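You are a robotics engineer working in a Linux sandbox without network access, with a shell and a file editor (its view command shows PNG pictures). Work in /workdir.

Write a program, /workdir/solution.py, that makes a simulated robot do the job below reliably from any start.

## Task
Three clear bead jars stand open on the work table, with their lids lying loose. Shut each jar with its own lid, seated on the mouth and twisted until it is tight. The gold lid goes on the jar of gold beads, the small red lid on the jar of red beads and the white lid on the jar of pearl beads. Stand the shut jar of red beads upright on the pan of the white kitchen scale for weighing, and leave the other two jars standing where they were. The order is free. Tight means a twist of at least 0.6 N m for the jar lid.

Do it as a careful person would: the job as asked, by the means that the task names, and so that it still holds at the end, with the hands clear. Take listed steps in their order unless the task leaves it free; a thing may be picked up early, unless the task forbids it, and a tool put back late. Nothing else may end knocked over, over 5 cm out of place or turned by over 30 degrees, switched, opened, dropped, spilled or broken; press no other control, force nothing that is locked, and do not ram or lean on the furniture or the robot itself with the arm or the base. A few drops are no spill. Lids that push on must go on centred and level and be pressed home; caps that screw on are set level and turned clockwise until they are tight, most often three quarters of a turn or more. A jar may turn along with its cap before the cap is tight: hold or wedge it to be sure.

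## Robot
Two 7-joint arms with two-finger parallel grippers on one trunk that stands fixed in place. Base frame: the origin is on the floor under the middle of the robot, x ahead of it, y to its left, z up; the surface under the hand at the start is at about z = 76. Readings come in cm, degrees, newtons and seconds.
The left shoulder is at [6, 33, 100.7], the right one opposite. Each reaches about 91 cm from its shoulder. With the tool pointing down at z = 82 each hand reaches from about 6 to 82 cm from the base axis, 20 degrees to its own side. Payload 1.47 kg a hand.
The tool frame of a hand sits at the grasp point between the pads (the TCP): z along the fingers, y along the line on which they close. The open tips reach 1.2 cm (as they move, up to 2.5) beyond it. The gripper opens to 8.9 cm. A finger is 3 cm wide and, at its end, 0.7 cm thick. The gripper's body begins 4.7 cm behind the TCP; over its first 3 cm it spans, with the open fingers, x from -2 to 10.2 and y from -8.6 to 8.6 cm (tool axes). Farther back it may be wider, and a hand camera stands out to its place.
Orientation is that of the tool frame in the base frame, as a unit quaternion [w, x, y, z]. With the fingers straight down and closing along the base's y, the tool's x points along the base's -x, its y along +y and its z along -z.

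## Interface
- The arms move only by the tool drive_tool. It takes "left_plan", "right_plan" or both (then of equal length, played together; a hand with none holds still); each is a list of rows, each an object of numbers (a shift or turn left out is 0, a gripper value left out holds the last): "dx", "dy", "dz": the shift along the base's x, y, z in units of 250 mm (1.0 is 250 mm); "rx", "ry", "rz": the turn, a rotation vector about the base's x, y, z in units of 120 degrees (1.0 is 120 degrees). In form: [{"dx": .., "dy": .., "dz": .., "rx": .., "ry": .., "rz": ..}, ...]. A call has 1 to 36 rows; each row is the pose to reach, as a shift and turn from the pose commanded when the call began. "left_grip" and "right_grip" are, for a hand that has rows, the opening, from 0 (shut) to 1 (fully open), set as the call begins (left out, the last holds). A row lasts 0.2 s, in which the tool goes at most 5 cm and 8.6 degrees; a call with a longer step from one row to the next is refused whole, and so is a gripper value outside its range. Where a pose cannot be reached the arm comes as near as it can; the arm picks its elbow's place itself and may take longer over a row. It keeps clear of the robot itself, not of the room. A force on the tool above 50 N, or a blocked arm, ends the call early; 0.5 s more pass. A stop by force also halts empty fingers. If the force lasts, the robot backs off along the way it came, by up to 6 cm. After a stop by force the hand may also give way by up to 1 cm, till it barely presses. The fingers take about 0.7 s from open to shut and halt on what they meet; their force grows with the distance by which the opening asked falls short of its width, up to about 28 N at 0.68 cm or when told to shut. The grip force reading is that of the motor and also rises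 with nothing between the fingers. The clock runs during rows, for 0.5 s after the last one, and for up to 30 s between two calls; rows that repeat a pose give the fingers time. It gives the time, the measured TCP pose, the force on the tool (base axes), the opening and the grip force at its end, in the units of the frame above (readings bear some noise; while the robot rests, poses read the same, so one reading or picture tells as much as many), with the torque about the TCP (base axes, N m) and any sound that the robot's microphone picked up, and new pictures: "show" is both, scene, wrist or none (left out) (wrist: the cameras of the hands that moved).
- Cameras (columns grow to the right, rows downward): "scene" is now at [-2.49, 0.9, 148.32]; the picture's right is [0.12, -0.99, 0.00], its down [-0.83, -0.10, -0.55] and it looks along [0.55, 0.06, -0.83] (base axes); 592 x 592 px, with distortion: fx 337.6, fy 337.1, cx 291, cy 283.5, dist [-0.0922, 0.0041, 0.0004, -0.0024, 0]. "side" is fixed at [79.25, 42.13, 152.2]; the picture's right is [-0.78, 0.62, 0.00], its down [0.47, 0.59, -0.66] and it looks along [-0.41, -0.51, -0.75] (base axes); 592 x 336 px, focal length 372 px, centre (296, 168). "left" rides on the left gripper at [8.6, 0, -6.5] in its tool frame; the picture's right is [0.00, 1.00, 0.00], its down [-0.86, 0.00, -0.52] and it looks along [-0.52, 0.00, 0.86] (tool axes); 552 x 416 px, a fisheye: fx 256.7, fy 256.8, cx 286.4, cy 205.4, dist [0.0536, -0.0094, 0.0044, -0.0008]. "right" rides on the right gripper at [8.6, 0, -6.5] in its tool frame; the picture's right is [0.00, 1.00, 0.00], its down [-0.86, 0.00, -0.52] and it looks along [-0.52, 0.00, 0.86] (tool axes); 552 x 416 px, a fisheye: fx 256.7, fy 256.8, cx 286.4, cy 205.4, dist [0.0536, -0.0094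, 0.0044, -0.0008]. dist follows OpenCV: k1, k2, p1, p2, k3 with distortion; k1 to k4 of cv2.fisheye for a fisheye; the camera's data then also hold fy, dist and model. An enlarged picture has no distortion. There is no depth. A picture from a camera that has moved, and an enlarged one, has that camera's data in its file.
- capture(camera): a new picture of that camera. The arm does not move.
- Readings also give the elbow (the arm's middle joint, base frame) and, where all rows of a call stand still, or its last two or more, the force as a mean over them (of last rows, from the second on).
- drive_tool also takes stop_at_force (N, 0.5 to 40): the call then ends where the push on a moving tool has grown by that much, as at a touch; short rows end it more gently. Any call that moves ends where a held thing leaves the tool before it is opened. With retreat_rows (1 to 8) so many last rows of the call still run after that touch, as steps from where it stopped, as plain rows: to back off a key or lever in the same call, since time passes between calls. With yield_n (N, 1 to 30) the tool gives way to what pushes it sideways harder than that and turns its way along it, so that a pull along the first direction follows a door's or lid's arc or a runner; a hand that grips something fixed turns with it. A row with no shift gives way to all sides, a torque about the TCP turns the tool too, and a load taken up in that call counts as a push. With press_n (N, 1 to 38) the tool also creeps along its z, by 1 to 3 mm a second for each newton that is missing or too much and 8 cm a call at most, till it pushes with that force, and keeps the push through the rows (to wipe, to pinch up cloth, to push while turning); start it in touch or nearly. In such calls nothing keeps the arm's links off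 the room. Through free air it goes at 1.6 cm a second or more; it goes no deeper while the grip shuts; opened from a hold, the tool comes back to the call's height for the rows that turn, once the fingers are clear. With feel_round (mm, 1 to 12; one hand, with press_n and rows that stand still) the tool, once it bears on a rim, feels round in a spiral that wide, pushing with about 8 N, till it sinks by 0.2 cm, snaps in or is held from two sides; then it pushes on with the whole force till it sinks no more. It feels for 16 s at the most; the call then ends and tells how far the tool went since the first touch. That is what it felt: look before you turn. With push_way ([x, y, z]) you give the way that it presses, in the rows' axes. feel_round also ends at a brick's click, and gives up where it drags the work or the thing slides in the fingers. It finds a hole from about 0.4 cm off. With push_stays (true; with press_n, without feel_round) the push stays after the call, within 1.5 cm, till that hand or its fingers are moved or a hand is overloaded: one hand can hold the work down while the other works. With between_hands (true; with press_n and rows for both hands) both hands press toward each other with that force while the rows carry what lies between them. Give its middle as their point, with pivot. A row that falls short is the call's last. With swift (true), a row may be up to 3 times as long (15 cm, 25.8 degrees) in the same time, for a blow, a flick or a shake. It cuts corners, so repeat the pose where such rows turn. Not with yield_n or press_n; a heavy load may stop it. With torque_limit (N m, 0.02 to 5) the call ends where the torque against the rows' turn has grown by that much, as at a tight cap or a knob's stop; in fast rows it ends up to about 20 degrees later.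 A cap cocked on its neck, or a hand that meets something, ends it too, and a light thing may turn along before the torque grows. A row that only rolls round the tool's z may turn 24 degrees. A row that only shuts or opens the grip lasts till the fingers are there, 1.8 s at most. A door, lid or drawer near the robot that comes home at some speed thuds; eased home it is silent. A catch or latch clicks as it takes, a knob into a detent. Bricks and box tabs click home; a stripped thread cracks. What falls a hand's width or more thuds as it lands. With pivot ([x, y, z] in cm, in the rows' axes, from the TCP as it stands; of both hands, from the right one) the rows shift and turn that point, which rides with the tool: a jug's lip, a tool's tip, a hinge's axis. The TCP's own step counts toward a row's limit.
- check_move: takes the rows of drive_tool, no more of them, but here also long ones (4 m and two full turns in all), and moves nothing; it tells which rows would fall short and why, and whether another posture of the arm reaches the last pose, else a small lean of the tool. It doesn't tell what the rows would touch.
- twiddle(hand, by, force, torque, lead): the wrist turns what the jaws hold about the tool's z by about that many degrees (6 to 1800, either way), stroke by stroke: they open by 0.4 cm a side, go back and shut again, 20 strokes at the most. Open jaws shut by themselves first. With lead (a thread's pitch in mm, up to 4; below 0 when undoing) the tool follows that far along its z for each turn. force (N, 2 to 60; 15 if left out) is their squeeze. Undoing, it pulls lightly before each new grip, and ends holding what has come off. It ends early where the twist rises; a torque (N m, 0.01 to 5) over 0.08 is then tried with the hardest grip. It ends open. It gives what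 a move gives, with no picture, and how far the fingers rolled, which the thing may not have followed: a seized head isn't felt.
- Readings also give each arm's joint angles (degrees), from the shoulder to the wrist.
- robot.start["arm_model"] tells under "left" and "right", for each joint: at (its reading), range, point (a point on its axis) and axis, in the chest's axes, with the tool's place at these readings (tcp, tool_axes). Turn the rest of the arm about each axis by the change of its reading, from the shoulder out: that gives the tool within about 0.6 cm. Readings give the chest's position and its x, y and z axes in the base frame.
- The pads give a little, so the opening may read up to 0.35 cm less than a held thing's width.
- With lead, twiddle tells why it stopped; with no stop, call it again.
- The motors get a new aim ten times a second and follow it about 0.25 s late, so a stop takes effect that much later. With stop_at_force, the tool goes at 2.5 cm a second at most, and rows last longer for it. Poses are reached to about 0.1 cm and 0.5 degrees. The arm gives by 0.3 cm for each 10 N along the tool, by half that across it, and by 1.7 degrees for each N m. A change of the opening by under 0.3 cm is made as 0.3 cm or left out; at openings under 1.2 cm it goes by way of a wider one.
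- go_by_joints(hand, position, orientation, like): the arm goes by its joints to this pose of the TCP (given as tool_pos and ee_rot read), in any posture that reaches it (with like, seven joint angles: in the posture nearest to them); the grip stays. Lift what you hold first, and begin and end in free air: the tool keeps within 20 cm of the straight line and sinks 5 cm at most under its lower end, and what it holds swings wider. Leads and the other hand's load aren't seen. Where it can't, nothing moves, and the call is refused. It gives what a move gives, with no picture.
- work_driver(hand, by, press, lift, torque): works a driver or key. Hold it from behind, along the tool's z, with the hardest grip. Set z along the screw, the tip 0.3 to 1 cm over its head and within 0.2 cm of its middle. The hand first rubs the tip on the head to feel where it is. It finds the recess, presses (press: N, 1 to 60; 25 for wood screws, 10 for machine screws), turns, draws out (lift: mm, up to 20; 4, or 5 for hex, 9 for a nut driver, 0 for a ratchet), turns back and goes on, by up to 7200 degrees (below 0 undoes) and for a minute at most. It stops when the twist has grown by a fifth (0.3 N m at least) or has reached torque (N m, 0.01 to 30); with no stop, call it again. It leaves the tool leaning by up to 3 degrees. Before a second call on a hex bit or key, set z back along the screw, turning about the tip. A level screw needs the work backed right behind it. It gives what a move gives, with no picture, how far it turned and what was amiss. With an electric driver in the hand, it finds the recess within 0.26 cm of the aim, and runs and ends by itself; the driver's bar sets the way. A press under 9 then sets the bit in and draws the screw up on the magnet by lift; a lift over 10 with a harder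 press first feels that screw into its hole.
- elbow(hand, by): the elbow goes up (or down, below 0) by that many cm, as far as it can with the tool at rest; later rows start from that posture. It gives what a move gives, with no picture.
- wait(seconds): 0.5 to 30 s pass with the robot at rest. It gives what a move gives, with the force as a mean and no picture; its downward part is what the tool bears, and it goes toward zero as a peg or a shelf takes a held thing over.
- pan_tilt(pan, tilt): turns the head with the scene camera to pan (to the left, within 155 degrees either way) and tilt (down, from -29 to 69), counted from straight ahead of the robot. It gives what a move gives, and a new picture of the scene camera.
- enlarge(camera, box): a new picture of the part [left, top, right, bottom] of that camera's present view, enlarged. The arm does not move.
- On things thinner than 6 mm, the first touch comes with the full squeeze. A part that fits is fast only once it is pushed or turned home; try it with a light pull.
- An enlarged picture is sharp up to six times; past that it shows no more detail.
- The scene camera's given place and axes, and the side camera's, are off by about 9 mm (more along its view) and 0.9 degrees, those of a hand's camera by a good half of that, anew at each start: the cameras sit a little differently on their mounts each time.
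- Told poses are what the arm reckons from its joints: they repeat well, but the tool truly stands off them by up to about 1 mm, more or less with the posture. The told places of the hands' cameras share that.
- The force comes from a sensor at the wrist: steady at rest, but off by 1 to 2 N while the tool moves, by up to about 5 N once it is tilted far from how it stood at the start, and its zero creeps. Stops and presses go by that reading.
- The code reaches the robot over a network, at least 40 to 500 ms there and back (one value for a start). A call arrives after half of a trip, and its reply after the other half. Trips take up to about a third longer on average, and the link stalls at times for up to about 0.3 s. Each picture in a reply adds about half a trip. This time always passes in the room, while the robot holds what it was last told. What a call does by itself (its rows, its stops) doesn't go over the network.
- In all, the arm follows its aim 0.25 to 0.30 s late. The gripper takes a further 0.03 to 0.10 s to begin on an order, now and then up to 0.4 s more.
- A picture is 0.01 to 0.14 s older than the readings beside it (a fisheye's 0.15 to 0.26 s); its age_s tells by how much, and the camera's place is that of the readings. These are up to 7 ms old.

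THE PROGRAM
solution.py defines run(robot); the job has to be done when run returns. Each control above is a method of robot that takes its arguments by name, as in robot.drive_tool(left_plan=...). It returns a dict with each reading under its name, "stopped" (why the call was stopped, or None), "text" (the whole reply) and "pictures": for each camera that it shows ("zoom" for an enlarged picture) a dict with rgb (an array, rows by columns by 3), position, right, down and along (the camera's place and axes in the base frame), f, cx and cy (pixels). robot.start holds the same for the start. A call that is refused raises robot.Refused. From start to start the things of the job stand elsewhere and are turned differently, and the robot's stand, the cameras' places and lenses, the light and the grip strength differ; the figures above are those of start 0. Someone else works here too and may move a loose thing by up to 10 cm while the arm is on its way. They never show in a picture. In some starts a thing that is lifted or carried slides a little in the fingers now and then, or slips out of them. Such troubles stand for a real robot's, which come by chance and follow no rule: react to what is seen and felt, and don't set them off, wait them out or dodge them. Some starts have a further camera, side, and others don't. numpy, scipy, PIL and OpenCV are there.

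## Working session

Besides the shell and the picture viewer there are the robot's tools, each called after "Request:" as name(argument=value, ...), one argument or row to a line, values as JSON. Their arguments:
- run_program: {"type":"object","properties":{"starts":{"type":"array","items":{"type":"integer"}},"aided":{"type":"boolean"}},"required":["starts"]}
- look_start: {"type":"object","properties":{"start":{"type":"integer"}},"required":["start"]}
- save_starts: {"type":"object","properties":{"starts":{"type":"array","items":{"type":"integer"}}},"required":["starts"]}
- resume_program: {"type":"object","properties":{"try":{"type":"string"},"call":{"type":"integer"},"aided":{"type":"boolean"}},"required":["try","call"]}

Start 0 reads:
t: 0.0
left_tool_pos: [36.69, 13.68, 111.81]
left_ee_rot: [0.0, 0.0, 1.0, 0.0]
left_wrist_force: [0.0, 0.0, 0.0]
left_wrist_torque: [0.0, 0.0, 0.0]
left_grip_width: 8.88
left_finger_force: 0.1
left_joint angles: [44.3, -21.8, -9.4, 113.4, -3.5, 88.2, -144.3]
left_elbow: [2.3, 37.87, 129.8]
right_tool_pos: [42.81, -17.39, 106.15]
right_ee_rot: [0.0, -0.001, 1.0, 0.0]
right_wrist_force: [0.0, 0.0, 0.0]
right_wrist_torque: [0.0, 0.0, 0.0]
right_grip_width: 8.88
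right_finger_force: 0.0
right_joint angles: [65.8, -19.7, -36.1, 117.1, -11.7, 79.3, -146.5]
right_elbow: [6.4, -39.69, 129.7]
chest position: [0.01, 0.01, 100.7]
chest axes: [[1.0, -0.0002, 0.0], [0.0002, 1.0, 0.0], [0.0, 0.0, 1.0]]
head pan, tilt: [6.6, 56.5]
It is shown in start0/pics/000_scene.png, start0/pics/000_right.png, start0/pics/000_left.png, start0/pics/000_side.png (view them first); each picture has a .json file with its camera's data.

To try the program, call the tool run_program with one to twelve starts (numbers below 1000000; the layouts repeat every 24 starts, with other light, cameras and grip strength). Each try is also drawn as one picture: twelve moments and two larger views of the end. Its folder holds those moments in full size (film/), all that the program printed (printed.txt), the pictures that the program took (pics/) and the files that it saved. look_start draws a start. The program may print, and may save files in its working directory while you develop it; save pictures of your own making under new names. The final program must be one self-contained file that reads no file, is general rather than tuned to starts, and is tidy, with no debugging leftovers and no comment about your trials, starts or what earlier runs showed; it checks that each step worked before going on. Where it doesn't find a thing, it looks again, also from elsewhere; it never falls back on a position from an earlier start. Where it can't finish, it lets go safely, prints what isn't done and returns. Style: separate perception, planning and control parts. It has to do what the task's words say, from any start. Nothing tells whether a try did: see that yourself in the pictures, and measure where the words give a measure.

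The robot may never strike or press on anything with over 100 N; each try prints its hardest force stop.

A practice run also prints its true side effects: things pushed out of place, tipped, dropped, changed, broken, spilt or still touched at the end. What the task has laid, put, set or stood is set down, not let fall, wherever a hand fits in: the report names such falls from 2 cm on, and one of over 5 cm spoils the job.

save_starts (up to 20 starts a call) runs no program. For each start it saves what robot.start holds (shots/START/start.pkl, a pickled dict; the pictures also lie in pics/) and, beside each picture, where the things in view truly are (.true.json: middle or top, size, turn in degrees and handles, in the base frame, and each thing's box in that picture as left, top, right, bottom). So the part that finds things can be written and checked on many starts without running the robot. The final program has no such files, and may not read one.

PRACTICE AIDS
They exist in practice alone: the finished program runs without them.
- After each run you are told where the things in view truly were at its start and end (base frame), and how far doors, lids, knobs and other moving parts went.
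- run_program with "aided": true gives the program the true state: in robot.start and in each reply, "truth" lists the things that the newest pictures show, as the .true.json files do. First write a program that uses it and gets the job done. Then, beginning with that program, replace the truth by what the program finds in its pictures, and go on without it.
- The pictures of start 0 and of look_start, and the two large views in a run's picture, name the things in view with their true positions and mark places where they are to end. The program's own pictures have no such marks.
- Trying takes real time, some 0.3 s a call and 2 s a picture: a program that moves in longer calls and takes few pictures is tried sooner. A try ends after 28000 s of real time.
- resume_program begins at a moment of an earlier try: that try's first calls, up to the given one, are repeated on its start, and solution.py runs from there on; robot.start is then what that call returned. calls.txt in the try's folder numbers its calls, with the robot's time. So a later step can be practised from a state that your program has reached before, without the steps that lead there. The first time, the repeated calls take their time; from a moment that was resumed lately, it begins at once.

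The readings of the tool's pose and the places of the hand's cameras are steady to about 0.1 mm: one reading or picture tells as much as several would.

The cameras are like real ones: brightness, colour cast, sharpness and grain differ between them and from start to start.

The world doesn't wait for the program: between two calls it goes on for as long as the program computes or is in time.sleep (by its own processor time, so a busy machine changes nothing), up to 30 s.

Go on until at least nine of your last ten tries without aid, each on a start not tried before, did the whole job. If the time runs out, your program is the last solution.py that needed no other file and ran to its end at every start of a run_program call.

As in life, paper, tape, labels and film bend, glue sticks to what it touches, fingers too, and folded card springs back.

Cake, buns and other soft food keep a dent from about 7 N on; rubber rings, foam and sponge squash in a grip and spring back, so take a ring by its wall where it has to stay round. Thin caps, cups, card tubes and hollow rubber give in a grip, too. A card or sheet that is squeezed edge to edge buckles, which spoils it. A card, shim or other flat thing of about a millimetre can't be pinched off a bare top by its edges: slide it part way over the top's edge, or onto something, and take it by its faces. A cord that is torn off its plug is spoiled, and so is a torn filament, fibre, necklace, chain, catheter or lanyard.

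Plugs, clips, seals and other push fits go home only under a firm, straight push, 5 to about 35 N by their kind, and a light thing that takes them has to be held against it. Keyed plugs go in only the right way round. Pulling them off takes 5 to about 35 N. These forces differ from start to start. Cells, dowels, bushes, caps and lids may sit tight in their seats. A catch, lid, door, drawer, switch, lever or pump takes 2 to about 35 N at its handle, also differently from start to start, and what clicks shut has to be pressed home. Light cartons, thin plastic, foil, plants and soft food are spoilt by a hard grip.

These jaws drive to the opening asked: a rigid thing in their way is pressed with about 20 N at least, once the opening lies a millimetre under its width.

```bash
cd /workdir; ls -laR . | head -50; nproc; free -g; python3 -c "import cv2, numpy, scipy; print(cv2.__version__, numpy.__version__, scipy.__version__)"; python3 --version
```

```text
.:
total 16
drwxr-xr-x  4 agent agent 4096 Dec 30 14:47 .
drwxr-xr-x 22 root  root  4096 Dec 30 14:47 ..
drwxr-xr-x  2 agent agent 4096 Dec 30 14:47 pics
drwxr-xr-x  3 agent agent 4096 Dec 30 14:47 start0

./pics:
total 8
drwxr-xr-x 2 agent agent 4096 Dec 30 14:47 .
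drwxr-xr-x 4 agent agent 4096 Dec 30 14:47 ..

./start0:
total 12
drwxr-xr-x 3 agent agent 4096 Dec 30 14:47 .
drwxr-xr-x 4 agent agent 4096 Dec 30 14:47 ..
drwxr-xr-x 2 agent agent 4096 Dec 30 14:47 pics

./start0/pics:
total 1244
drwxr-xr-x 2 agent agent   4096 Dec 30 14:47 .
drwxr-xr-x 3 agent agent   4096 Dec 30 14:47 ..
-rw-r--r-- 1 agent agent    270 Jan  1  1970 000_left.json
-rw-r--r-- 1 agent agent 269693 Jan  1  1970 000_left.png
-rw-r--r-- 1 agent agent    270 Jan  1  1970 000_right.json
-rw-r--r-- 1 agent agent 313716 Jan  1  1970 000_right.png
-rw-r--r-- 1 agent agent    273 Jan  1  1970 000_scene.json
-rw-r--r-- 1 agent agent 422233 Jan  1  1970 000_scene.png
-rw-r--r-- 1 agent agent    195 Jan  1  1970 000_side.json
-rw-r--r-- 1 agent agent 237159 Jan  1  1970 000_side.png
2
               total        used        free      shared  buff/cache   available
Mem:               3           0           3           0           0           3
Swap:              0           0           0
4.12.0 2.3.5 1.16.1
Python 3.13.15
```

View /workdir/start0/pics/000_scene.png

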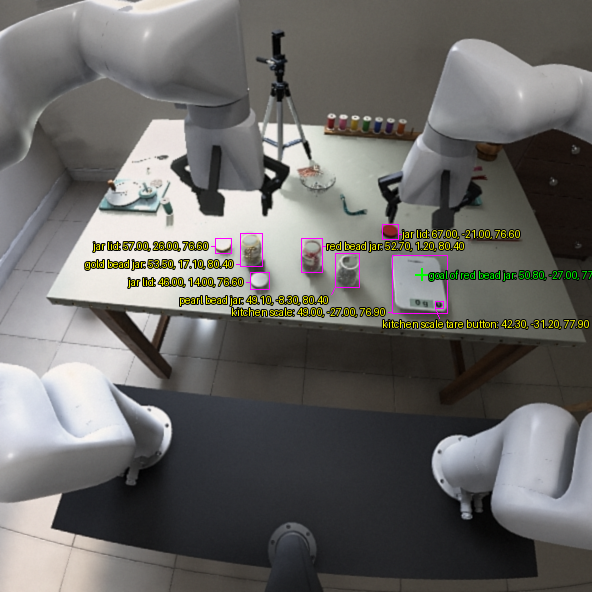

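View /workdir/start0/pics/000_right.png

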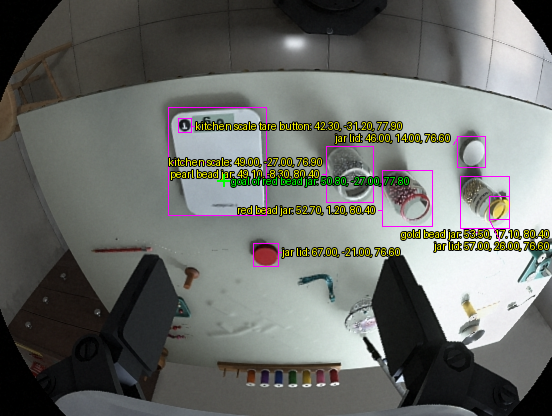

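View /workdir/start0/pics/000_left.png

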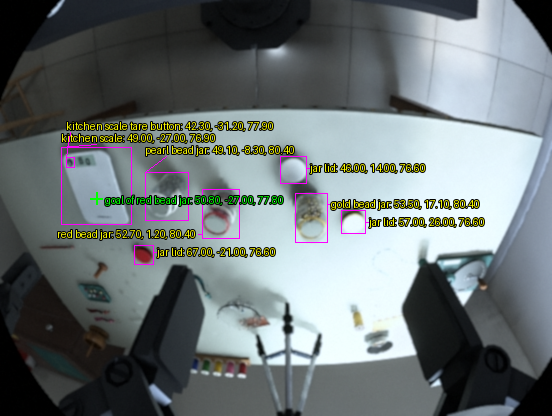

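View /workdir/start0/pics/000_side.png

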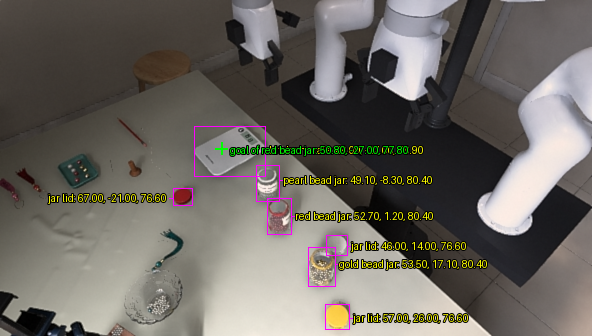

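Request:
save_starts(
  starts=[0,1,2,3,4,5,6,7,8,9,10,11,12,13,14,15,16,17,18,19],
)

```text
shots/0: start.pkl, pics/000_scene.true.json, pics/000_right.true.json, pics/000_left.true.json, pics/000_side.true.json
shots/1: start.pkl, pics/000_scene.true.json, pics/000_right.true.json, pics/000_left.true.json, pics/000_side.true.json
shots/2: start.pkl, pics/000_scene.true.json, pics/000_right.true.json, pics/000_left.true.json, pics/000_side.true.json
shots/3: start.pkl, pics/000_scene.true.json, pics/000_right.true.json, pics/000_left.true.json, pics/000_side.true.json
shots/4: start.pkl, pics/000_scene.true.json, pics/000_right.true.json, pics/000_left.true.json, pics/000_side.true.json
shots/5: start.pkl, pics/000_scene.true.json, pics/000_right.true.json, pics/000_left.true.json, pics/000_side.true.json
shots/6: start.pkl, pics/000_scene.true.json, pics/000_right.true.json, pics/000_left.true.json, pics/000_side.true.json
shots/7: start.pkl, pics/000_scene.true.json, pics/000_right.true.json, pics/000_left.true.json, pics/000_side.true.json
shots/8: start.pkl, pics/000_scene.true.json, pics/000_right.true.json, pics/000_left.true.json, pics/000_side.true.json
shots/9: start.pkl, pics/000_scene.true.json, pics/000_right.true.json, pics/000_left.true.json, pics/000_side.true.json
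shots/10: start.pkl, pics/000_scene.true.json, pics/000_right.true.json, pics/000_left.true.json, pics/000_side.true.json
shots/11: start.pkl, pics/000_scene.true.json, pics/000_right.true.json, pics/000_left.true.json, pics/000_side.true.json
shots/12: start.pkl, pics/000_scene.true.json, pics/000_right.true.json, pics/000_left.true.json, pics/000_side.true.json
shots/13: start.pkl, pics/000_scene.true.json, pics/000_right.true.json, pics/000_left.true.json, pics/000_side.true.json
shots/14: start.pkl, pics/000_scene.true.json, pics/000_right.true.json, pics/000_left.true.json, pics/000_side.true.json
shots/15: start.pkl, pics/000_scene.true.json, pics/000_right.true.json, pics/000_left.true.json, pics/000_side.true.json
shots/16: start.pkl, pics/000_scene.true.json, pics/000_right.true.json, pics/000_left.true.json, pics/000_side.true.json
shots/17: start.pkl, pics/000_scene.true.json, pics/000_right.true.json, pics/000_left.true.json, pics/000_side.true.json
shots/18: start.pkl, pics/000_scene.true.json, pics/000_right.true.json, pics/000_left.true.json, pics/000_side.true.json
shots/19: start.pkl, pics/000_scene.true.json, pics/000_right.true.json, pics/000_left.true.json, pics/000_side.true.json
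```

```bash
cd /workdir; cat start0/pics/*.json; ls -R shots | head -40
```

```text
{"position": [28.04, 13.71, 118.28], "right": [-0.0006, 1.0, 0.0009], "down": [0.8551, 0.0001, 0.5184], "along": [0.5184, 0.0011, -0.8551], "f": 256.7, "cx": 286.4, "cy": 205.4, "fy": 256.8, "dist": [0.0536, -0.0094, 0.0044, -0.0008], "model": "fisheye", "age_s": 0.221}{"position": [34.19, -17.33, 112.56], "right": [-0.002, 1.0, 0.0006], "down": [0.8552, 0.0013, 0.5183], "along": [0.5183, 0.0015, -0.8552], "f": 256.7, "cx": 286.4, "cy": 205.4, "fy": 256.8, "dist": [0.0536, -0.0094, 0.0044, -0.0008], "model": "fisheye", "age_s": 0.226}{"position": [-2.49, 0.9, 148.32], "right": [0.1155, -0.9933, 0.0], "down": [-0.8279, -0.0963, -0.5525], "along": [0.5488, 0.0638, -0.8335], "f": 337.6, "cx": 291.0, "cy": 283.5, "fy": 337.1, "dist": [-0.0922, 0.0041, 0.0004, -0.0024, 0], "model": "radial", "age_s": 0.046}{"position": [79.25, 42.13, 152.2], "right": [-0.7831, 0.6219, 0.0], "down": [0.4689, 0.5904, -0.6569], "along": [-0.4086, -0.5144, -0.7539], "f": 371.7, "cx": 296.0, "cy": 168.0, "age_s": 0.101}shots:
0
1
10
11
12
13
14
15
16
17
18
19
2
3
4
5
6
7
8
9

shots/0:
pics
start.pkl

shots/0/pics:
000_left.json
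000_left.png
000_left.true.json
000_right.json
000_right.png
000_right.true.json
000_scene.json
000_scene.png
000_scene.true.json
000_side.json
000_side.png
000_side.true.json
```

```bash
cd /workdir; cat shots/0/pics/000_scene.true.json | python3 -m json.tool | tr -d '\n ' | sed 's/},/},\n/g'; echo; python3 -c "
import pickle
d=pickle.load(open('shots/0/start.pkl','rb'))
for k,v in d.items():
    if k=='pictures':
        for c,p in v.items():
            print(c,{kk:(vv if kk!='rgb' else vv.shape) for kk,vv in p.items()})
    else: print(k,repr(v)[:3000])
"
```

```text
{"time_s":0.0,"things":[{"name":"goldbeadjar","centre":[53.5,17.1,80.4],"size":[5.4,5.4,8.8],"yaw":-15.0,"tilt":0,"foot_top_z":[76.0,84.8],"box":[240,233,262,266]},
{"name":"redbeadjar","centre":[52.7,1.2,80.4],"size":[5.4,5.4,8.8],"yaw":-135.0,"tilt":0,"foot_top_z":[76.0,84.8],"box":[301,238,322,272]},
{"name":"pearlbeadjar","centre":[49.1,-8.3,80.4],"size":[5.4,5.4,8.8],"yaw":147.0,"tilt":0,"foot_top_z":[76.0,84.8],"box":[335,253,359,287]},
{"name":"kitchenscalepan","top":[50.8,-27.0,77.8],"size":[10.6,9.0],"yaw":-90.0},
{"name":"kitchenscale","centre":[49.0,-27.0,76.9],"size":[13.0,17.0,1.8],"yaw":-90.0,"tilt":0,"foot_top_z":[76.0,77.8],"box":[392,255,447,313]},
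{"name":"kitchenscaletarebutton","centre":[42.3,-31.2,77.9],"handles":[[42.3,-31.2,78.1]],"moves":"slides","axis":[0.0,0.0,-1.0],"now":-0.0,"shut_open":[0.0,0.2],"box":[435,301,443,308]},
{"name":"jarlid","centre":[46.0,14.0,76.6],"size":[4.6,4.6,1.3],"yaw":-90.0,"tilt":0,"foot_top_z":[76.0,77.3],"box":[250,272,269,289]},
{"name":"jarlid","centre":[67.0,-21.0,76.6],"size":[4.6,4.6,1.3],"yaw":-90.0,"tilt":0,"foot_top_z":[76.0,77.3],"box":[382,224,398,239]},
{"name":"jarlid","centre":[57.0,26.0,76.6],"size":[4.6,4.6,1.3],"yaw":-90.0,"tilt":0,"foot_top_z":[76.0,77.3],"box":[215,238,231,253]}]}
stopped None
text 't: 0.0\nleft_tool_pos: [36.69, 13.68, 111.81]\nleft_ee_rot: [0.0, 0.0, 1.0, 0.0]\nleft_wrist_force: [0.0, 0.0, 0.0]\nleft_wrist_torque: [0.0, 0.0, 0.0]\nleft_grip_width: 8.88\nleft_finger_force: 0.1\nleft_joint angles: [44.3, -21.8, -9.4, 113.4, -3.5, 88.2, -144.3]\nleft_elbow: [2.3, 37.87, 129.8]\nright_tool_pos: [42.81, -17.39, 106.15]\nright_ee_rot: [0.0, -0.001, 1.0, 0.0]\nright_wrist_force: [0.0, 0.0, 0.0]\nright_wrist_torque: [0.0, 0.0, 0.0]\nright_grip_width: 8.88\nright_finger_force: 0.0\nright_joint angles: [65.8, -19.7, -36.1, 117.1, -11.7, 79.3, -146.5]\nright_elbow: [6.4, -39.69, 129.7]\nchest position: [0.01, 0.01, 100.7]\nchest axes: [[1.0, -0.0002, 0.0], [0.0002, 1.0, 0.0], [0.0, 0.0, 1.0]]\nhead pan, tilt: [6.6, 56.5]'
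t 0.0
left_tool_pos [36.69, 13.68, 111.81]
left_ee_rot [0.0, 0.0, 1.0, 0.0]
left_wrist_force [0.0, 0.0, 0.0]
left_wrist_torque [0.0, 0.0, 0.0]
left_grip_width 8.88
left_finger_force 0.1
left_joint angles [44.3, -21.8, -9.4, 113.4, -3.5, 88.2, -144.3]
left_elbow [2.3, 37.87, 129.8]
right_tool_pos [42.81, -17.39, 106.15]
right_ee_rot [0.0, -0.001, 1.0, 0.0]
right_wrist_force [0.0, 0.0, 0.0]
right_wrist_torque [0.0, 0.0, 0.0]
right_grip_width 8.88
right_finger_force 0.0
right_joint angles [65.8, -19.7, -36.1, 117.1, -11.7, 79.3, -146.5]
right_elbow [6.4, -39.69, 129.7]
chest position [0.01, 0.01, 100.7]
chest axes [[1.0, -0.0002, 0.0], [0.0002, 1.0, 0.0], [0.0, 0.0, 1.0]]
head pan, tilt [6.6, 56.5]
scene {'position': array([ -2.49,   0.9 , 148.32]), 'right': array([ 0.1155, -0.9933,  0.    ]), 'down': array([-0.8279, -0.0963, -0.5525]), 'along': array([ 0.5488,  0.0638, -0.8335]), 'f': 337.6, 'cx': 291.0, 'cy': 283.5, 'fy': 337.1, 'dist': array([-0.0922,  0.0041,  0.0004, -0.0024,  0.    ]), 'model': 'radial', 'age_s': 0.046, 'rgb': (592, 592, 3)}
right {'position': array([ 34.19, -17.33, 112.56]), 'right': array([-2.e-03,  1.e+00,  6.e-04]), 'down': array([0.8552, 0.0013, 0.5183]), 'along': array([ 0.5183,  0.0015, -0.8552]), 'f': 256.7, 'cx': 286.4, 'cy': 205.4, 'fy': 256.8, 'dist': array([ 0.0536, -0.0094,  0.0044, -0.0008]), 'model': 'fisheye', 'age_s': 0.226, 'rgb': (416, 552, 3)}
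left {'position': array([ 28.04,  13.71, 118.28]), 'right': array([-6.e-04,  1.e+00,  9.e-04]), 'down': array([8.551e-01, 1.000e-04, 5.184e-01]), 'along': array([ 0.5184,  0.0011, -0.8551]), 'f': 256.7, 'cx': 286.4, 'cy': 205.4, 'fy': 256.8, 'dist': array([ 0.0536, -0.0094,  0.0044, -0.0008]), 'model': 'fisheye', 'age_s': 0.221, 'rgb': (416, 552, 3)}
side {'position': array([ 79.25,  42.13, 152.2 ]), 'right': array([-0.7831,  0.6219,  0.    ]), 'down': array([ 0.4689,  0.5904, -0.6569]), 'along': array([-0.4086, -0.5144, -0.7539]), 'f': 371.7, 'cx': 296.0, 'cy': 168.0, 'age_s': 0.101, 'rgb': (336, 592, 3)}
arm_model {'left': {'at': [44.3, -21.82, -9.36, 113.37, -3.48, 88.18, -144.28], 'range': [[-175.0, 175.0], [-116.0, 118.0], [-175.0, 175.0], [-3.0, 181.0], [-175.0, 175.0], [-95.0, 178.0], [-175.0, 175.0]], 'point': [[6.0, 33.0, 0.0], [6.0, 33.0, 0.0], [-1.79, 40.61, 27.2], [2.24, 37.86, 29.13], [30.51, 18.11, 35.77], [30.51, 18.11, 35.77], [36.69, 13.68, 26.07]], 'axis': [[0.0, 0.0, -1.0], [0.6985, 0.7156, 0.0], [0.266, -0.2596, -0.9284], [0.5811, 0.8116, -0.0604], [-0.8115, 0.5835, 0.0317], [0.5838, 0.8119, 0.0003], [-0.0003, -0.0002, 1.0]], 'slides': [False, False, False, False, False, False, False], 'tcp': [36.69, 13.68, 11.09], 'tool_axes': [[-1.0, 0.0, -0.0003], [0.0, 1.0, 0.0002], [0.0003, 0.0002, -1.0]]}, 'right': {'at': [65.79, -19.74, -36.08, 117.06, -11.7, 79.32, -146.54], 'range': [[-175.0, 175.0], [-116.0, 118.0], [-175.0, 175.0], [-3.0, 181.0], [-175.0, 175.0], [-95.0, 178.0], [-175.0, 175.0]], 'point': [[6.0, -33.0, 0.0], [6.0, -33.0, 0.0], [1.94, -42.03, 27.58], [6.4, -39.65, 29.01], [36.49, -21.59, 30.13], [36.49, -21.59, 30.13], [42.83, -17.39, 20.43]], 'axis': [[0.0, 0.0, 1.0], [-0.912, 0.4101, 0.0], [-0.1385, -0.308, 0.9412], [-0.5098, 0.837, 0.1989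], [0.8192, 0.5429, -0.1851], [-0.5525, 0.8335, -0.0003], [0.0004, -0.0002, -1.0]], 'slides': [False, False, False, False, False, False, False], 'tcp': [42.84, -17.39, 5.45], 'tool_axes': [[-1.0, -0.0013, -0.0004], [-0.0013, 1.0, -0.0002], [0.0004, -0.0002, -1.0]]}}
```

Request:
save_starts(
  starts=[20,21,22,23,24,25,26,27,28,29,30,31,32,33,34,35,36,37,38,39],
)

```text
shots/20: start.pkl, pics/000_scene.true.json, pics/000_right.true.json, pics/000_left.true.json, pics/000_side.true.json
shots/21: start.pkl, pics/000_scene.true.json, pics/000_right.true.json, pics/000_left.true.json, pics/000_side.true.json
shots/22: start.pkl, pics/000_scene.true.json, pics/000_right.true.json, pics/000_left.true.json, pics/000_side.true.json
shots/23: start.pkl, pics/000_scene.true.json, pics/000_right.true.json, pics/000_left.true.json, pics/000_side.true.json
shots/24: start.pkl, pics/000_scene.true.json, pics/000_right.true.json, pics/000_left.true.json, pics/000_side.true.json
shots/25: start.pkl, pics/000_scene.true.json, pics/000_right.true.json, pics/000_left.true.json, pics/000_side.true.json
shots/26: start.pkl, pics/000_scene.true.json, pics/000_right.true.json, pics/000_left.true.json, pics/000_side.true.json
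shots/27: start.pkl, pics/000_scene.true.json, pics/000_right.true.json, pics/000_left.true.json, pics/000_side.true.json
shots/28: start.pkl, pics/000_scene.true.json, pics/000_right.true.json, pics/000_left.true.json, pics/000_side.true.json
shots/29: start.pkl, pics/000_scene.true.json, pics/000_right.true.json, pics/000_left.true.json, pics/000_side.true.json
shots/30: start.pkl, pics/000_scene.true.json, pics/000_right.true.json, pics/000_left.true.json, pics/000_side.true.json
shots/31: start.pkl, pics/000_scene.true.json, pics/000_right.true.json, pics/000_left.true.json, pics/000_side.true.json
shots/32: start.pkl, pics/000_scene.true.json, pics/000_right.true.json, pics/000_left.true.json, pics/000_side.true.json
shots/33: start.pkl, pics/000_scene.true.json, pics/000_right.true.json, pics/000_left.true.json, pics/000_side.true.json
shots/34: start.pkl, pics/000_scene.true.json, pics/000_right.true.json, pics/000_left.true.json, pics/000_side.true.json
shots/35: start.pkl, pics/000_scene.true.json, pics/000_right.true.json, pics/000_left.true.json, pics/000_side.true.json
shots/36: start.pkl, pics/000_scene.true.json, pics/000_right.true.json, pics/000_left.true.json, pics/000_side.true.json
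shots/37: start.pkl, pics/000_scene.true.json, pics/000_right.true.json, pics/000_left.true.json, pics/000_side.true.json
shots/38: start.pkl, pics/000_scene.true.json, pics/000_right.true.json, pics/000_left.true.json, pics/000_side.true.json
shots/39: start.pkl, pics/000_scene.true.json, pics/000_right.true.json, pics/000_left.true.json, pics/000_side.true.json
```

```bash
cd /workdir; mkdir -p dev; cat > dev/layouts.py <<'E'
import json,glob,pickle,os
for s in range(40):
    th={}
    lids=[]
    for f in glob.glob(f'shots/{s}/pics/*.true.json'):
        for t in json.load(open(f))['things']:
            if t['name']=='jar lid':
                k=(tuple(t['centre']),tuple(t['size']),t['tilt'])
                if k not in lids: lids.append(k)
            else: th[t['name']]=t
    d=pickle.load(open(f'shots/{s}/start.pkl','rb'))
    print(s,'side' in d['pictures'], 'G',th['gold bead jar']['centre'],th['gold bead jar']['size'],'R',th['red bead jar']['centre'],th['red bead jar']['size'],'P',th['pearl bead jar']['centre'],th['pearl bead jar']['size'])
    print('    scale',th['kitchen scale']['centre'],th['kitchen scale']['yaw'],th['kitchen scale']['size'],'pan',th['kitchen scale pan']['top'],'lids',lids, [k for k in th if 'jar' not in k and 'scale' not in k])
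    print('    L',d['left_tool_pos'],'R',d['right_tool_pos'],d['head pan, tilt'],d['chest position'])
E
python3 dev/layouts.py
```

```text
0 True G [53.5, 17.1, 80.4] [5.4, 5.4, 8.8] R [52.7, 1.2, 80.4] [5.4, 5.4, 8.8] P [49.1, -8.3, 80.4] [5.4, 5.4, 8.8]
    scale [49.0, -27.0, 76.9] -90.0 [13.0, 17.0, 1.8] pan [50.8, -27.0, 77.8] lids [((46.0, 14.0, 76.6), (4.6, 4.6, 1.3), 0), ((67.0, -21.0, 76.6), (4.6, 4.6, 1.3), 0), ((57.0, 26.0, 76.6), (4.6, 4.6, 1.3), 0)] []
    L [36.69, 13.68, 111.81] R [42.81, -17.39, 106.15] [6.6, 56.5] [0.01, 0.01, 100.7]
1 True G [55.6, 2.3, 80.4] [5.4, 5.4, 8.8] R [67.5, -16.9, 80.4] [5.4, 5.4, 8.8] P [52.5, -6.3, 80.4] [5.4, 5.4, 8.8]
    scale [49.0, -32.0, 76.9] -90.0 [13.0, 17.0, 1.8] pan [50.8, -32.0, 77.8] lids [((46.0, 9.0, 76.6), (4.6, 4.6, 1.3), 0), ((57.0, 21.0, 76.6), (4.6, 4.6, 1.3), 0), ((67.0, -26.0, 76.6), (4.6, 4.6, 1.3), 0)] []
    L [38.56, 6.85, 110.73] R [38.43, -25.7, 109.43] [-11.5, 50.6] [0.0, 0.0, 100.69]
2 True G [68.5, 18.8, 80.4] [5.4, 5.4, 8.8] R [46.7, 7.4, 80.4] [5.4, 5.4, 8.8] P [58.3, 9.0, 80.4] [5.4, 5.4, 8.8]
    scale [54.0, -22.0, 76.9] -90.0 [13.0, 17.0, 1.8] pan [55.8, -22.0, 77.8] lids [((51.0, 19.0, 76.6), (4.6, 4.6, 1.3), 0), ((62.0, 31.0, 76.6), (4.6, 4.6, 1.3), 0), ((72.0, -16.0, 76.6), (4.6, 4.6, 1.3), 0)] []
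    L [40.83, 21.87, 106.87] R [44.26, -13.64, 103.95] [3.1, 39.7] [-0.0, -0.01, 100.69]
3 True G [72.7, 25.0, 80.4] [5.4, 5.4, 8.8] R [61.5, -4.7, 80.4] [5.4, 5.4, 8.8] P [58.7, 12.2, 80.4] [5.4, 5.4, 8.8]
    scale [44.0, -22.0, 76.9] -90.0 [13.0, 17.0, 1.8] pan [45.8, -22.0, 77.8] lids [((62.0, -16.0, 76.6), (4.6, 4.6, 1.3), 0), ((41.0, 19.0, 76.6), (4.6, 4.6, 1.3), 0)] ['needle stand', 'teal floss reel', 'teal tassel']
    L [32.04, 63.43, 103.11] R [44.8, -11.48, 105.23] [-2.4, 38.6] [0.01, -0.02, 100.69]
4 True G [43.6, 13.5, 80.4] [5.4, 5.4, 8.8] R [47.4, 0.3, 80.4] [5.4, 5.4, 8.8] P [65.7, 11.3, 80.4] [5.4, 5.4, 8.8]
    scale [54.0, -22.0, 76.9] -90.0 [13.0, 17.0, 1.8] pan [55.8, -22.0, 77.8] lids [((51.0, 19.0, 76.6), (4.6, 4.6, 1.3), 0), ((62.0, 31.0, 76.6), (4.6, 4.6, 1.3), 0)] []
    L [38.88, 25.16, 106.95] R [37.54, -11.17, 111.24] [4.9, 53.2] [-0.01, 0.01, 100.7]
5 True G [64.7, 15.6, 80.4] [5.4, 5.4, 8.8] R [55.6, -4.3, 80.4] [5.4, 5.4, 8.8] P [65.0, 0.6, 80.4] [5.4, 5.4, 8.8]
    scale [59.0, -22.0, 76.9] -90.0 [13.0, 17.0, 1.8] pan [60.8, -22.0, 77.8] lids [((56.0, 19.0, 76.6), (4.6, 4.6, 1.3), 0)] []
    L [35.36, 16.86, 109.59] R [42.05, -19.35, 108.71] [5.8, 59.4] [0.0, 0.01, 100.69]
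6 True G [58.4, 11.9, 80.4] [5.4, 5.4, 8.8] R [41.9, -13.2, 80.4] [5.4, 5.4, 8.8] P [45.2, -4.9, 80.4] [5.4, 5.4, 8.8]
    scale [44.0, -27.0, 76.9] -90.0 [13.0, 17.0, 1.8] pan [45.8, -27.0, 77.8] lids [((41.0, 14.0, 76.6), (4.6, 4.6, 1.3), 0), ((52.0, 26.0, 76.6), (4.6, 4.6, 1.3), 0)] []
    L [37.33, 11.66, 112.52] R [34.66, -18.18, 112.68] [-10.1, 54.5] [-0.01, 0.02, 100.7]
7 True G [74.3, 25.0, 80.4] [5.4, 5.4, 8.8] R [46.3, -2.9, 80.4] [5.4, 5.4, 8.8] P [66.8, -0.4, 80.4] [5.4, 5.4, 8.8]
    scale [54.0, -27.0, 76.9] -90.0 [13.0, 17.0, 1.8] pan [55.8, -27.0, 77.8] lids [((51.0, 14.0, 76.6), (4.6, 4.6, 1.3), 0)] []
    L [33.94, 61.69, 110.82] R [37.61, -10.97, 108.33] [-0.3, 45.0] [-0.0, 0.0, 100.7]
8 True G [79.6, 17.9, 80.4] [5.4, 5.4, 8.8] R [60.2, -1.4, 80.4] [5.4, 5.4, 8.8] P [48.5, -1.0, 80.4] [5.4, 5.4, 8.8]
    scale [49.0, -22.0, 76.9] -90.0 [13.0, 17.0, 1.8] pan [50.8, -22.0, 77.8] lids [((46.0, 19.0, 76.6), (4.6, 4.6, 1.3), 0), ((57.0, 31.0, 76.6), (4.6, 4.6, 1.3), 0), ((67.0, -16.0, 76.6), (4.6, 4.6, 1.3), 0)] []
    L [40.92, 21.58, 104.78] R [37.91, -9.9, 107.13] [2.4, 40.4] [-0.01, 0.01, 100.71]
9 True G [50.6, 19.1, 80.4] [5.4, 5.4, 8.8] R [76.5, -17.4, 80.4] [5.4, 5.4, 8.8] P [68.4, -5.0, 80.4] [5.4, 5.4, 8.8]
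    scale [59.0, -32.0, 76.9] -90.0 [13.0, 17.0, 1.8] pan [60.8, -32.0, 77.8] lids [((56.0, 9.0, 76.6), (4.6, 4.6, 1.3), 0), ((67.0, 21.0, 76.6), (4.6, 4.6, 1.3), 0)] []
    L [44.71, 12.06, 103.37] R [41.64, -20.23, 106.44] [2.9, 52.5] [-0.0, -0.02, 100.69]
10 True G [59.4, 23.7, 80.4] [5.4, 5.4, 8.8] R [77.8, 5.1, 80.4] [5.4, 5.4, 8.8] P [66.4, 7.5, 80.4] [5.4, 5.4, 8.8]
    scale [59.0, -27.0, 76.9] -90.0 [13.0, 17.0, 1.8] pan [60.8, -27.0, 77.8] lids [((56.0, 14.0, 76.6), (4.6, 4.6, 1.3), 0), ((77.0, -21.0, 76.6), (4.6, 4.6, 1.3), 0), ((67.0, 26.0, 76.6), (4.6, 4.6, 1.3), 0)] []
    L [42.23, 18.93, 112.23] R [44.92, -11.24, 103.19] [-7.1, 46.0] [0.01, -0.01, 100.7]
11 True G [57.9, 25.0, 80.4] [5.4, 5.4, 8.8] R [80.9, -9.6, 80.4] [5.4, 5.4, 8.8] P [66.6, -9.5, 80.4] [5.4, 5.4, 8.8]Traceback (most recent call last):
  File "/workdir/dev/layouts.py", line 13, in <module>
    print('    scale',th['kitchen scale']['centre'],th['kitchen scale']['yaw'],th['kitchen scale']['size'],'pan',th['kitchen scale pan']['top'],'lids',lids, [k for k in th if 'jar' not in k and 'scale' not in k])
                      ~~^^^^^^^^^^^^^^^^^
KeyError: 'kitchen scale'
```

```bash
cd /workdir; cat > dev/layouts.py <<'E'
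import json,glob,pickle,os
for s in range(40):
    th={}
    lids=[]
    for f in glob.glob(f'shots/{s}/pics/*.true.json'):
        for t in json.load(open(f))['things']:
            if t['name']=='jar lid':
                k=tuple(t['centre'][:2])
                if k not in lids: lids.append(k)
            else: th[t['name']]=t
    d=pickle.load(open(f'shots/{s}/start.pkl','rb'))
    g=lambda n: th[n]['centre'][:2] if n in th else None
    print(s,'side' in d['pictures'], 'G',g('gold bead jar'),'R',g('red bead jar'),'P',g('pearl bead jar'),'S',g('kitchen scale'),th.get('kitchen scale',{}).get('yaw'),'lids',sorted(lids), [(k,th[k].get('centre')) for k in th if 'jar' not in k and 'scale' not in k], 'L',d['left_tool_pos'],'R',d['right_tool_pos'])
E
python3 dev/layouts.py
cat > dev/montage.py <<'E'
import sys,cv2,numpy as np
def montage(files,out,cols,scale=1.0,labels=None):
    ims=[cv2.imread(f) if isinstance(f,str) else f for f in files]
    ims=[np.zeros((100,100,3),np.uint8) if i is None else i for i in ims]
    h=max(i.shape[0] for i in ims); w=max(i.shape[1] for i in ims)
    rows=(len(ims)+cols-1)//cols
    M=np.zeros((rows*h,cols*w,3),np.uint8)
    for k,i in enumerate(ims):
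        i=i.copy()
        lab=labels[k] if labels else (files[k][-28:] if isinstance(files[k],str) else '')
        cv2.putText(i,str(lab),(3,14),0,0.45,(0,255,255),1)
        M[(k//cols)*h:(k//cols)*h+i.shape[0],(k%cols)*w:(k%cols)*w+i.shape[1]]=i
    if scale!=1: M=cv2.resize(M,None,fx=scale,fy=scale,interpolation=cv2.INTER_AREA if scale<1 else cv2.INTER_CUBIC)
    cv2.imwrite(out,M)
if __name__=='__main__':
    montage(sys.argv[4:],sys.argv[1],int(sys.argv[2]),float(sys.argv[3]))
E
python3 dev/montage.py /tmp/m.png 3 1.0 shots/{1,2,3,5,7,9}/pics/000_scene.png
```

```text
0 True G [53.5, 17.1] R [52.7, 1.2] P [49.1, -8.3] S [49.0, -27.0] -90.0 lids [(46.0, 14.0), (57.0, 26.0), (67.0, -21.0)] [] L [36.69, 13.68, 111.81] R [42.81, -17.39, 106.15]
1 True G [55.6, 2.3] R [67.5, -16.9] P [52.5, -6.3] S [49.0, -32.0] -90.0 lids [(46.0, 9.0), (57.0, 21.0), (67.0, -26.0)] [] L [38.56, 6.85, 110.73] R [38.43, -25.7, 109.43]
2 True G [68.5, 18.8] R [46.7, 7.4] P [58.3, 9.0] S [54.0, -22.0] -90.0 lids [(51.0, 19.0), (62.0, 31.0), (72.0, -16.0)] [] L [40.83, 21.87, 106.87] R [44.26, -13.64, 103.95]
3 True G [72.7, 25.0] R [61.5, -4.7] P [58.7, 12.2] S [44.0, -22.0] -90.0 lids [(41.0, 19.0), (62.0, -16.0)] [('needle stand', [68.0, -32.0, 78.1]), ('teal floss reel', [64.0, 50.5, 78.6]), ('teal tassel', [75.1, -2.2, 76.6])] L [32.04, 63.43, 103.11] R [44.8, -11.48, 105.23]
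4 True G [43.6, 13.5] R [47.4, 0.3] P [65.7, 11.3] S [54.0, -22.0] -90.0 lids [(51.0, 19.0), (62.0, 31.0)] [] L [38.88, 25.16, 106.95] R [37.54, -11.17, 111.24]
5 True G [64.7, 15.6] R [55.6, -4.3] P [65.0, 0.6] S [59.0, -22.0] -90.0 lids [(56.0, 19.0)] [] L [35.36, 16.86, 109.59] R [42.05, -19.35, 108.71]
6 True G [58.4, 11.9] R [41.9, -13.2] P [45.2, -4.9] S [44.0, -27.0] -90.0 lids [(41.0, 14.0), (52.0, 26.0)] [] L [37.33, 11.66, 112.52] R [34.66, -18.18, 112.68]
7 True G [74.3, 25.0] R [46.3, -2.9] P [66.8, -0.4] S [54.0, -27.0] -90.0 lids [(51.0, 14.0)] [] L [33.94, 61.69, 110.82] R [37.61, -10.97, 108.33]
8 True G [79.6, 17.9] R [60.2, -1.4] P [48.5, -1.0] S [49.0, -22.0] -90.0 lids [(46.0, 19.0), (57.0, 31.0), (67.0, -16.0)] [] L [40.92, 21.58, 104.78] R [37.91, -9.9, 107.13]
9 True G [50.6, 19.1] R [76.5, -17.4] P [68.4, -5.0] S [59.0, -32.0] -90.0 lids [(56.0, 9.0), (67.0, 21.0)] [] L [44.71, 12.06, 103.37] R [41.64, -20.23, 106.44]
10 True G [59.4, 23.7] R [77.8, 5.1] P [66.4, 7.5] S [59.0, -27.0] -90.0 lids [(56.0, 14.0), (67.0, 26.0), (77.0, -21.0)] [] L [42.23, 18.93, 112.23] R [44.92, -11.24, 103.19]
11 True G [57.9, 25.0] R [80.9, -9.6] P [66.6, -9.5] S None None lids [] [] L [45.0, 66.89, 100.42] R [35.23, -17.2, 110.28]
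12 True G [71.1, 9.7] R [72.9, -5.2] P [55.6, -4.8] S [49.0, -32.0] -90.0 lids [(46.0, 9.0), (57.0, 21.0), (67.0, -26.0)] [('tassel floss', [75.4, -14.8, 76.3])] L [35.26, 16.95, 111.1] R [42.25, -18.91, 105.88]
13 True G [49.4, 15.9] R [81.7, -11.4] P [63.9, 8.3] S [54.0, -17.0] -90.0 lids [(51.0, 24.0)] [] L [35.24, 17.06, 110.87] R [36.46, -14.16, 109.02]
14 True G [67.3, 6.1] R [49.6, -9.5] P [55.8, 2.5] S [54.0, -22.0] -90.0 lids [(51.0, 19.0), (62.0, 31.0)] [] L [42.58, 18.18, 105.87] R [37.3, -11.84, 108.14]
15 True G [64.2, 0.9] R [77.4, -18.2] P [67.0, -9.5] S [59.0, -32.0] -90.0 lids [(56.0, 9.0), (67.0, 21.0)] [] L [45.05, 10.66, 104.78] R [34.04, -19.47, 112.37]
16 True G [81.2, 15.6] R [53.7, -14.2] P [74.9, -3.7] S [64.0, -32.0] -90.0 lids [(61.0, 9.0)] [] L [45.9, 65.69, 107.32] R [42.04, -19.35, 104.54]
17 True G [67.6, 15.8] R [70.2, -12.5] P [60.8, -7.7] S [49.0, -37.0] -90.0 lids [(46.0, 4.0)] [('winder crank', [75.0, 52.3, 78.1]), ('winder spindle', [75.0, 44.0, 78.4]), ('teal floss reel', [69.0, 35.5, 78.6])] L [47.09, 64.24, 102.7] R [34.58, -18.43, 110.85]
18 True G [59.5, -2.3] R [64.0, -15.4] P [47.0, 0.4] S [44.0, -32.0] -90.0 lids [(41.0, 9.0), (52.0, 21.0), (62.0, -26.0)] [('needle stand', [68.0, -42.0, 78.1]), ('teal tassel', [75.1, -12.2, 76.6])] L [36.9, 13.12, 108.35] R [42.06, -19.39, 102.79]
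19 True G [72.2, -10.5] R [43.3, -18.5] P [53.6, -17.2] S [54.0, -37.0] -90.0 lids [(51.0, 4.0), (62.0, 16.0)] [] L [38.15, 8.75, 108.46] R [32.91, -21.18, 113.42]
20 True G [39.4, 2.8] R [67.5, 3.6] P [51.5, 6.7] S [49.0, -27.0] -90.0 lids [(46.0, 14.0), (57.0, 26.0), (67.0, -21.0)] [('needle stand', [73.0, -37.0, 78.1])] L [36.78, 13.39, 109.01] R [42.01, -19.4, 104.35]
21 True G [56.8, 10.3] R [42.3, -3.9] P [57.1, 1.4] S [44.0, -17.0] -90.0 lids [(41.0, 24.0), (52.0, 36.0), (62.0, -11.0)] [('upper front lock', [79.2, 23.2, 83.1]), ('front tripod leg', [83.2, 23.4, 91.9]), ('front leg section', [81.4, 23.3, 86.7])] L [40.25, 22.71, 104.5] R [36.45, -14.24, 109.28]
22 True G [56.5, 22.4] R [34.4, 0.0] P [44.7, 4.0] S [44.0, -17.0] -90.0 lids [(41.0, 24.0), (52.0, 36.0), (62.0, -11.0)] [('tassel floss', [70.0, 0.0, 76.3]), ('needle stand', [68.0, -27.0, 78.1]), ('beading thread', [61.1, -32.5, 76.0]), ('teal tassel', [75.1, 2.8, 76.6])] L [32.17, 22.28, 113.44] R [45.71, -7.44, 103.62]
23 True G [69.5, 1.1] R [47.1, -9.3] P [68.8, -7.0] S [54.0, -37.0] -90.0 lids [(51.0, 4.0), (62.0, 16.0)] [] L [45.06, 10.47, 104.65] R [37.74, -26.72, 107.93]
24 True G [53.5, 17.1] R [52.7, 1.2] P [49.1, -8.3] S [49.0, -27.0] -90.0 lids [(46.0, 14.0), (57.0, 26.0), (67.0, -21.0)] [('tassel floss', [75.7, -10.6, 76.2])] L [36.53, 14.05, 112.4] R [44.37, -13.11, 104.17]
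25 True G [55.6, 2.3] R [67.5, -16.9] P [52.5, -6.3] S [49.0, -32.0] -90.0 lids [(46.0, 9.0), (57.0, 21.0)] [('teal floss', [71.1, 32.0, 76.1])] L [44.9, 11.18, 105.0] R [34.52, -18.45, 112.3]
26 True G [68.5, 18.8] R [46.7, 7.4] P [58.3, 9.0] S [54.0, -22.0] -90.0 lids [(51.0, 19.0), (62.0, 31.0), (72.0, -16.0)] [('tassel floss', [79.9, -4.8, 76.3])] L [37.88, 26.6, 109.13] R [44.9, -11.0, 103.96]
27 True G [72.7, 25.0] R [61.5, -4.7] P [58.7, 12.2] S [44.0, -22.0] -90.0 lids [(62.0, -16.0)] [('tassel floss', [70.7, -5.6, 76.2]), ('needle stand', [68.0, -32.0, 78.1])] L [32.13, 63.37, 104.04] R [44.68, -11.89, 104.77]
28 True G [43.6, 13.5] R [47.4, 0.3] P [65.7, 11.3] S [54.0, -22.0] -90.0 lids [(51.0, 19.0)] [] L [32.58, 21.71, 112.89] R [38.18, -8.69, 111.47]
29 True G [64.7, 15.6] R [55.6, -4.3] P [65.0, 0.6] S [59.0, -22.0] -90.0 lids [(56.0, 19.0), (67.0, 31.0)] [] L [43.38, 16.27, 106.86] R [37.14, -12.39, 110.86]
30 True G [58.4, 11.9] R [41.9, -13.2] P [45.2, -4.9] S [44.0, -27.0] -90.0 lids [(41.0, 14.0), (52.0, 26.0), (62.0, -21.0)] [('needle stand', [68.0, -37.0, 78.1])] L [38.03, 9.3, 108.92] R [41.48, -20.59, 109.01]
31 True G [74.3, 25.0] R [46.3, -2.9] P [66.8, -0.4] S [54.0, -27.0] -90.0 lids [(51.0, 14.0), (72.0, -21.0)] [] L [33.94, 61.7, 108.1] R [42.37, -18.53, 105.11]
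32 True G [79.6, 17.9] R [60.2, -1.4] P [48.5, -1.0] S [49.0, -22.0] -90.0 lids [(46.0, 19.0), (57.0, 31.0)] [] L [42.21, 18.97, 108.31] R [37.35, -11.78, 113.35]
33 True G [50.6, 19.1] R [76.5, -17.4] P [68.4, -5.0] S [59.0, -32.0] -90.0 lids [(56.0, 9.0), (67.0, 21.0), (77.0, -26.0)] [] L [44.71, 11.87, 105.34] R [41.07, -21.34, 102.76]
34 True G [59.4, 23.7] R [77.8, 5.1] P [66.4, 7.5] S [59.0, -27.0] -90.0 lids [(56.0, 14.0), (67.0, 26.0), (77.0, -21.0)] [] L [39.73, 23.76, 110.97] R [43.28, -16.29, 102.46]
35 True G [57.9, 25.0] R [80.9, -9.6] P [66.6, -9.5] S None None lids [(61.0, 9.0)] [] L [36.84, 13.23, 113.06] R [35.99, -15.42, 111.36]
36 True G [71.1, 9.7] R [72.9, -5.2] P [55.6, -4.8] S [49.0, -32.0] -90.0 lids [(46.0, 9.0), (57.0, 21.0), (67.0, -26.0)] [('teal floss', [71.1, 32.0, 76.1]), ('tassel floss', [75.4, -14.8, 76.3]), ('teal floss reel', [69.0, 40.5, 78.6])] L [41.91, 19.47, 104.46] R [41.95, -19.54, 103.49]
37 True G [49.4, 15.9] R [81.7, -11.4] P [63.9, 8.3] S [54.0, -17.0] -90.0 lids [(51.0, 24.0), (72.0, -11.0)] [] L [33.39, 20.48, 112.95] R [43.83, -14.66, 104.58]
38 True G [67.3, 6.1] R [49.6, -9.5] P [55.8, 2.5] S [54.0, -22.0] -90.0 lids [(51.0, 19.0), (62.0, 31.0)] [] L [41.46, 20.59, 108.36] R [36.34, -14.49, 107.96]
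39 True G [64.2, 0.9] R [77.4, -18.2] P [67.0, -9.5] S [59.0, -32.0] -90.0 lids [(56.0, 9.0), (77.0, -26.0)] [] L [36.79, 13.41, 109.7] R [41.04, -21.45, 103.2]
```

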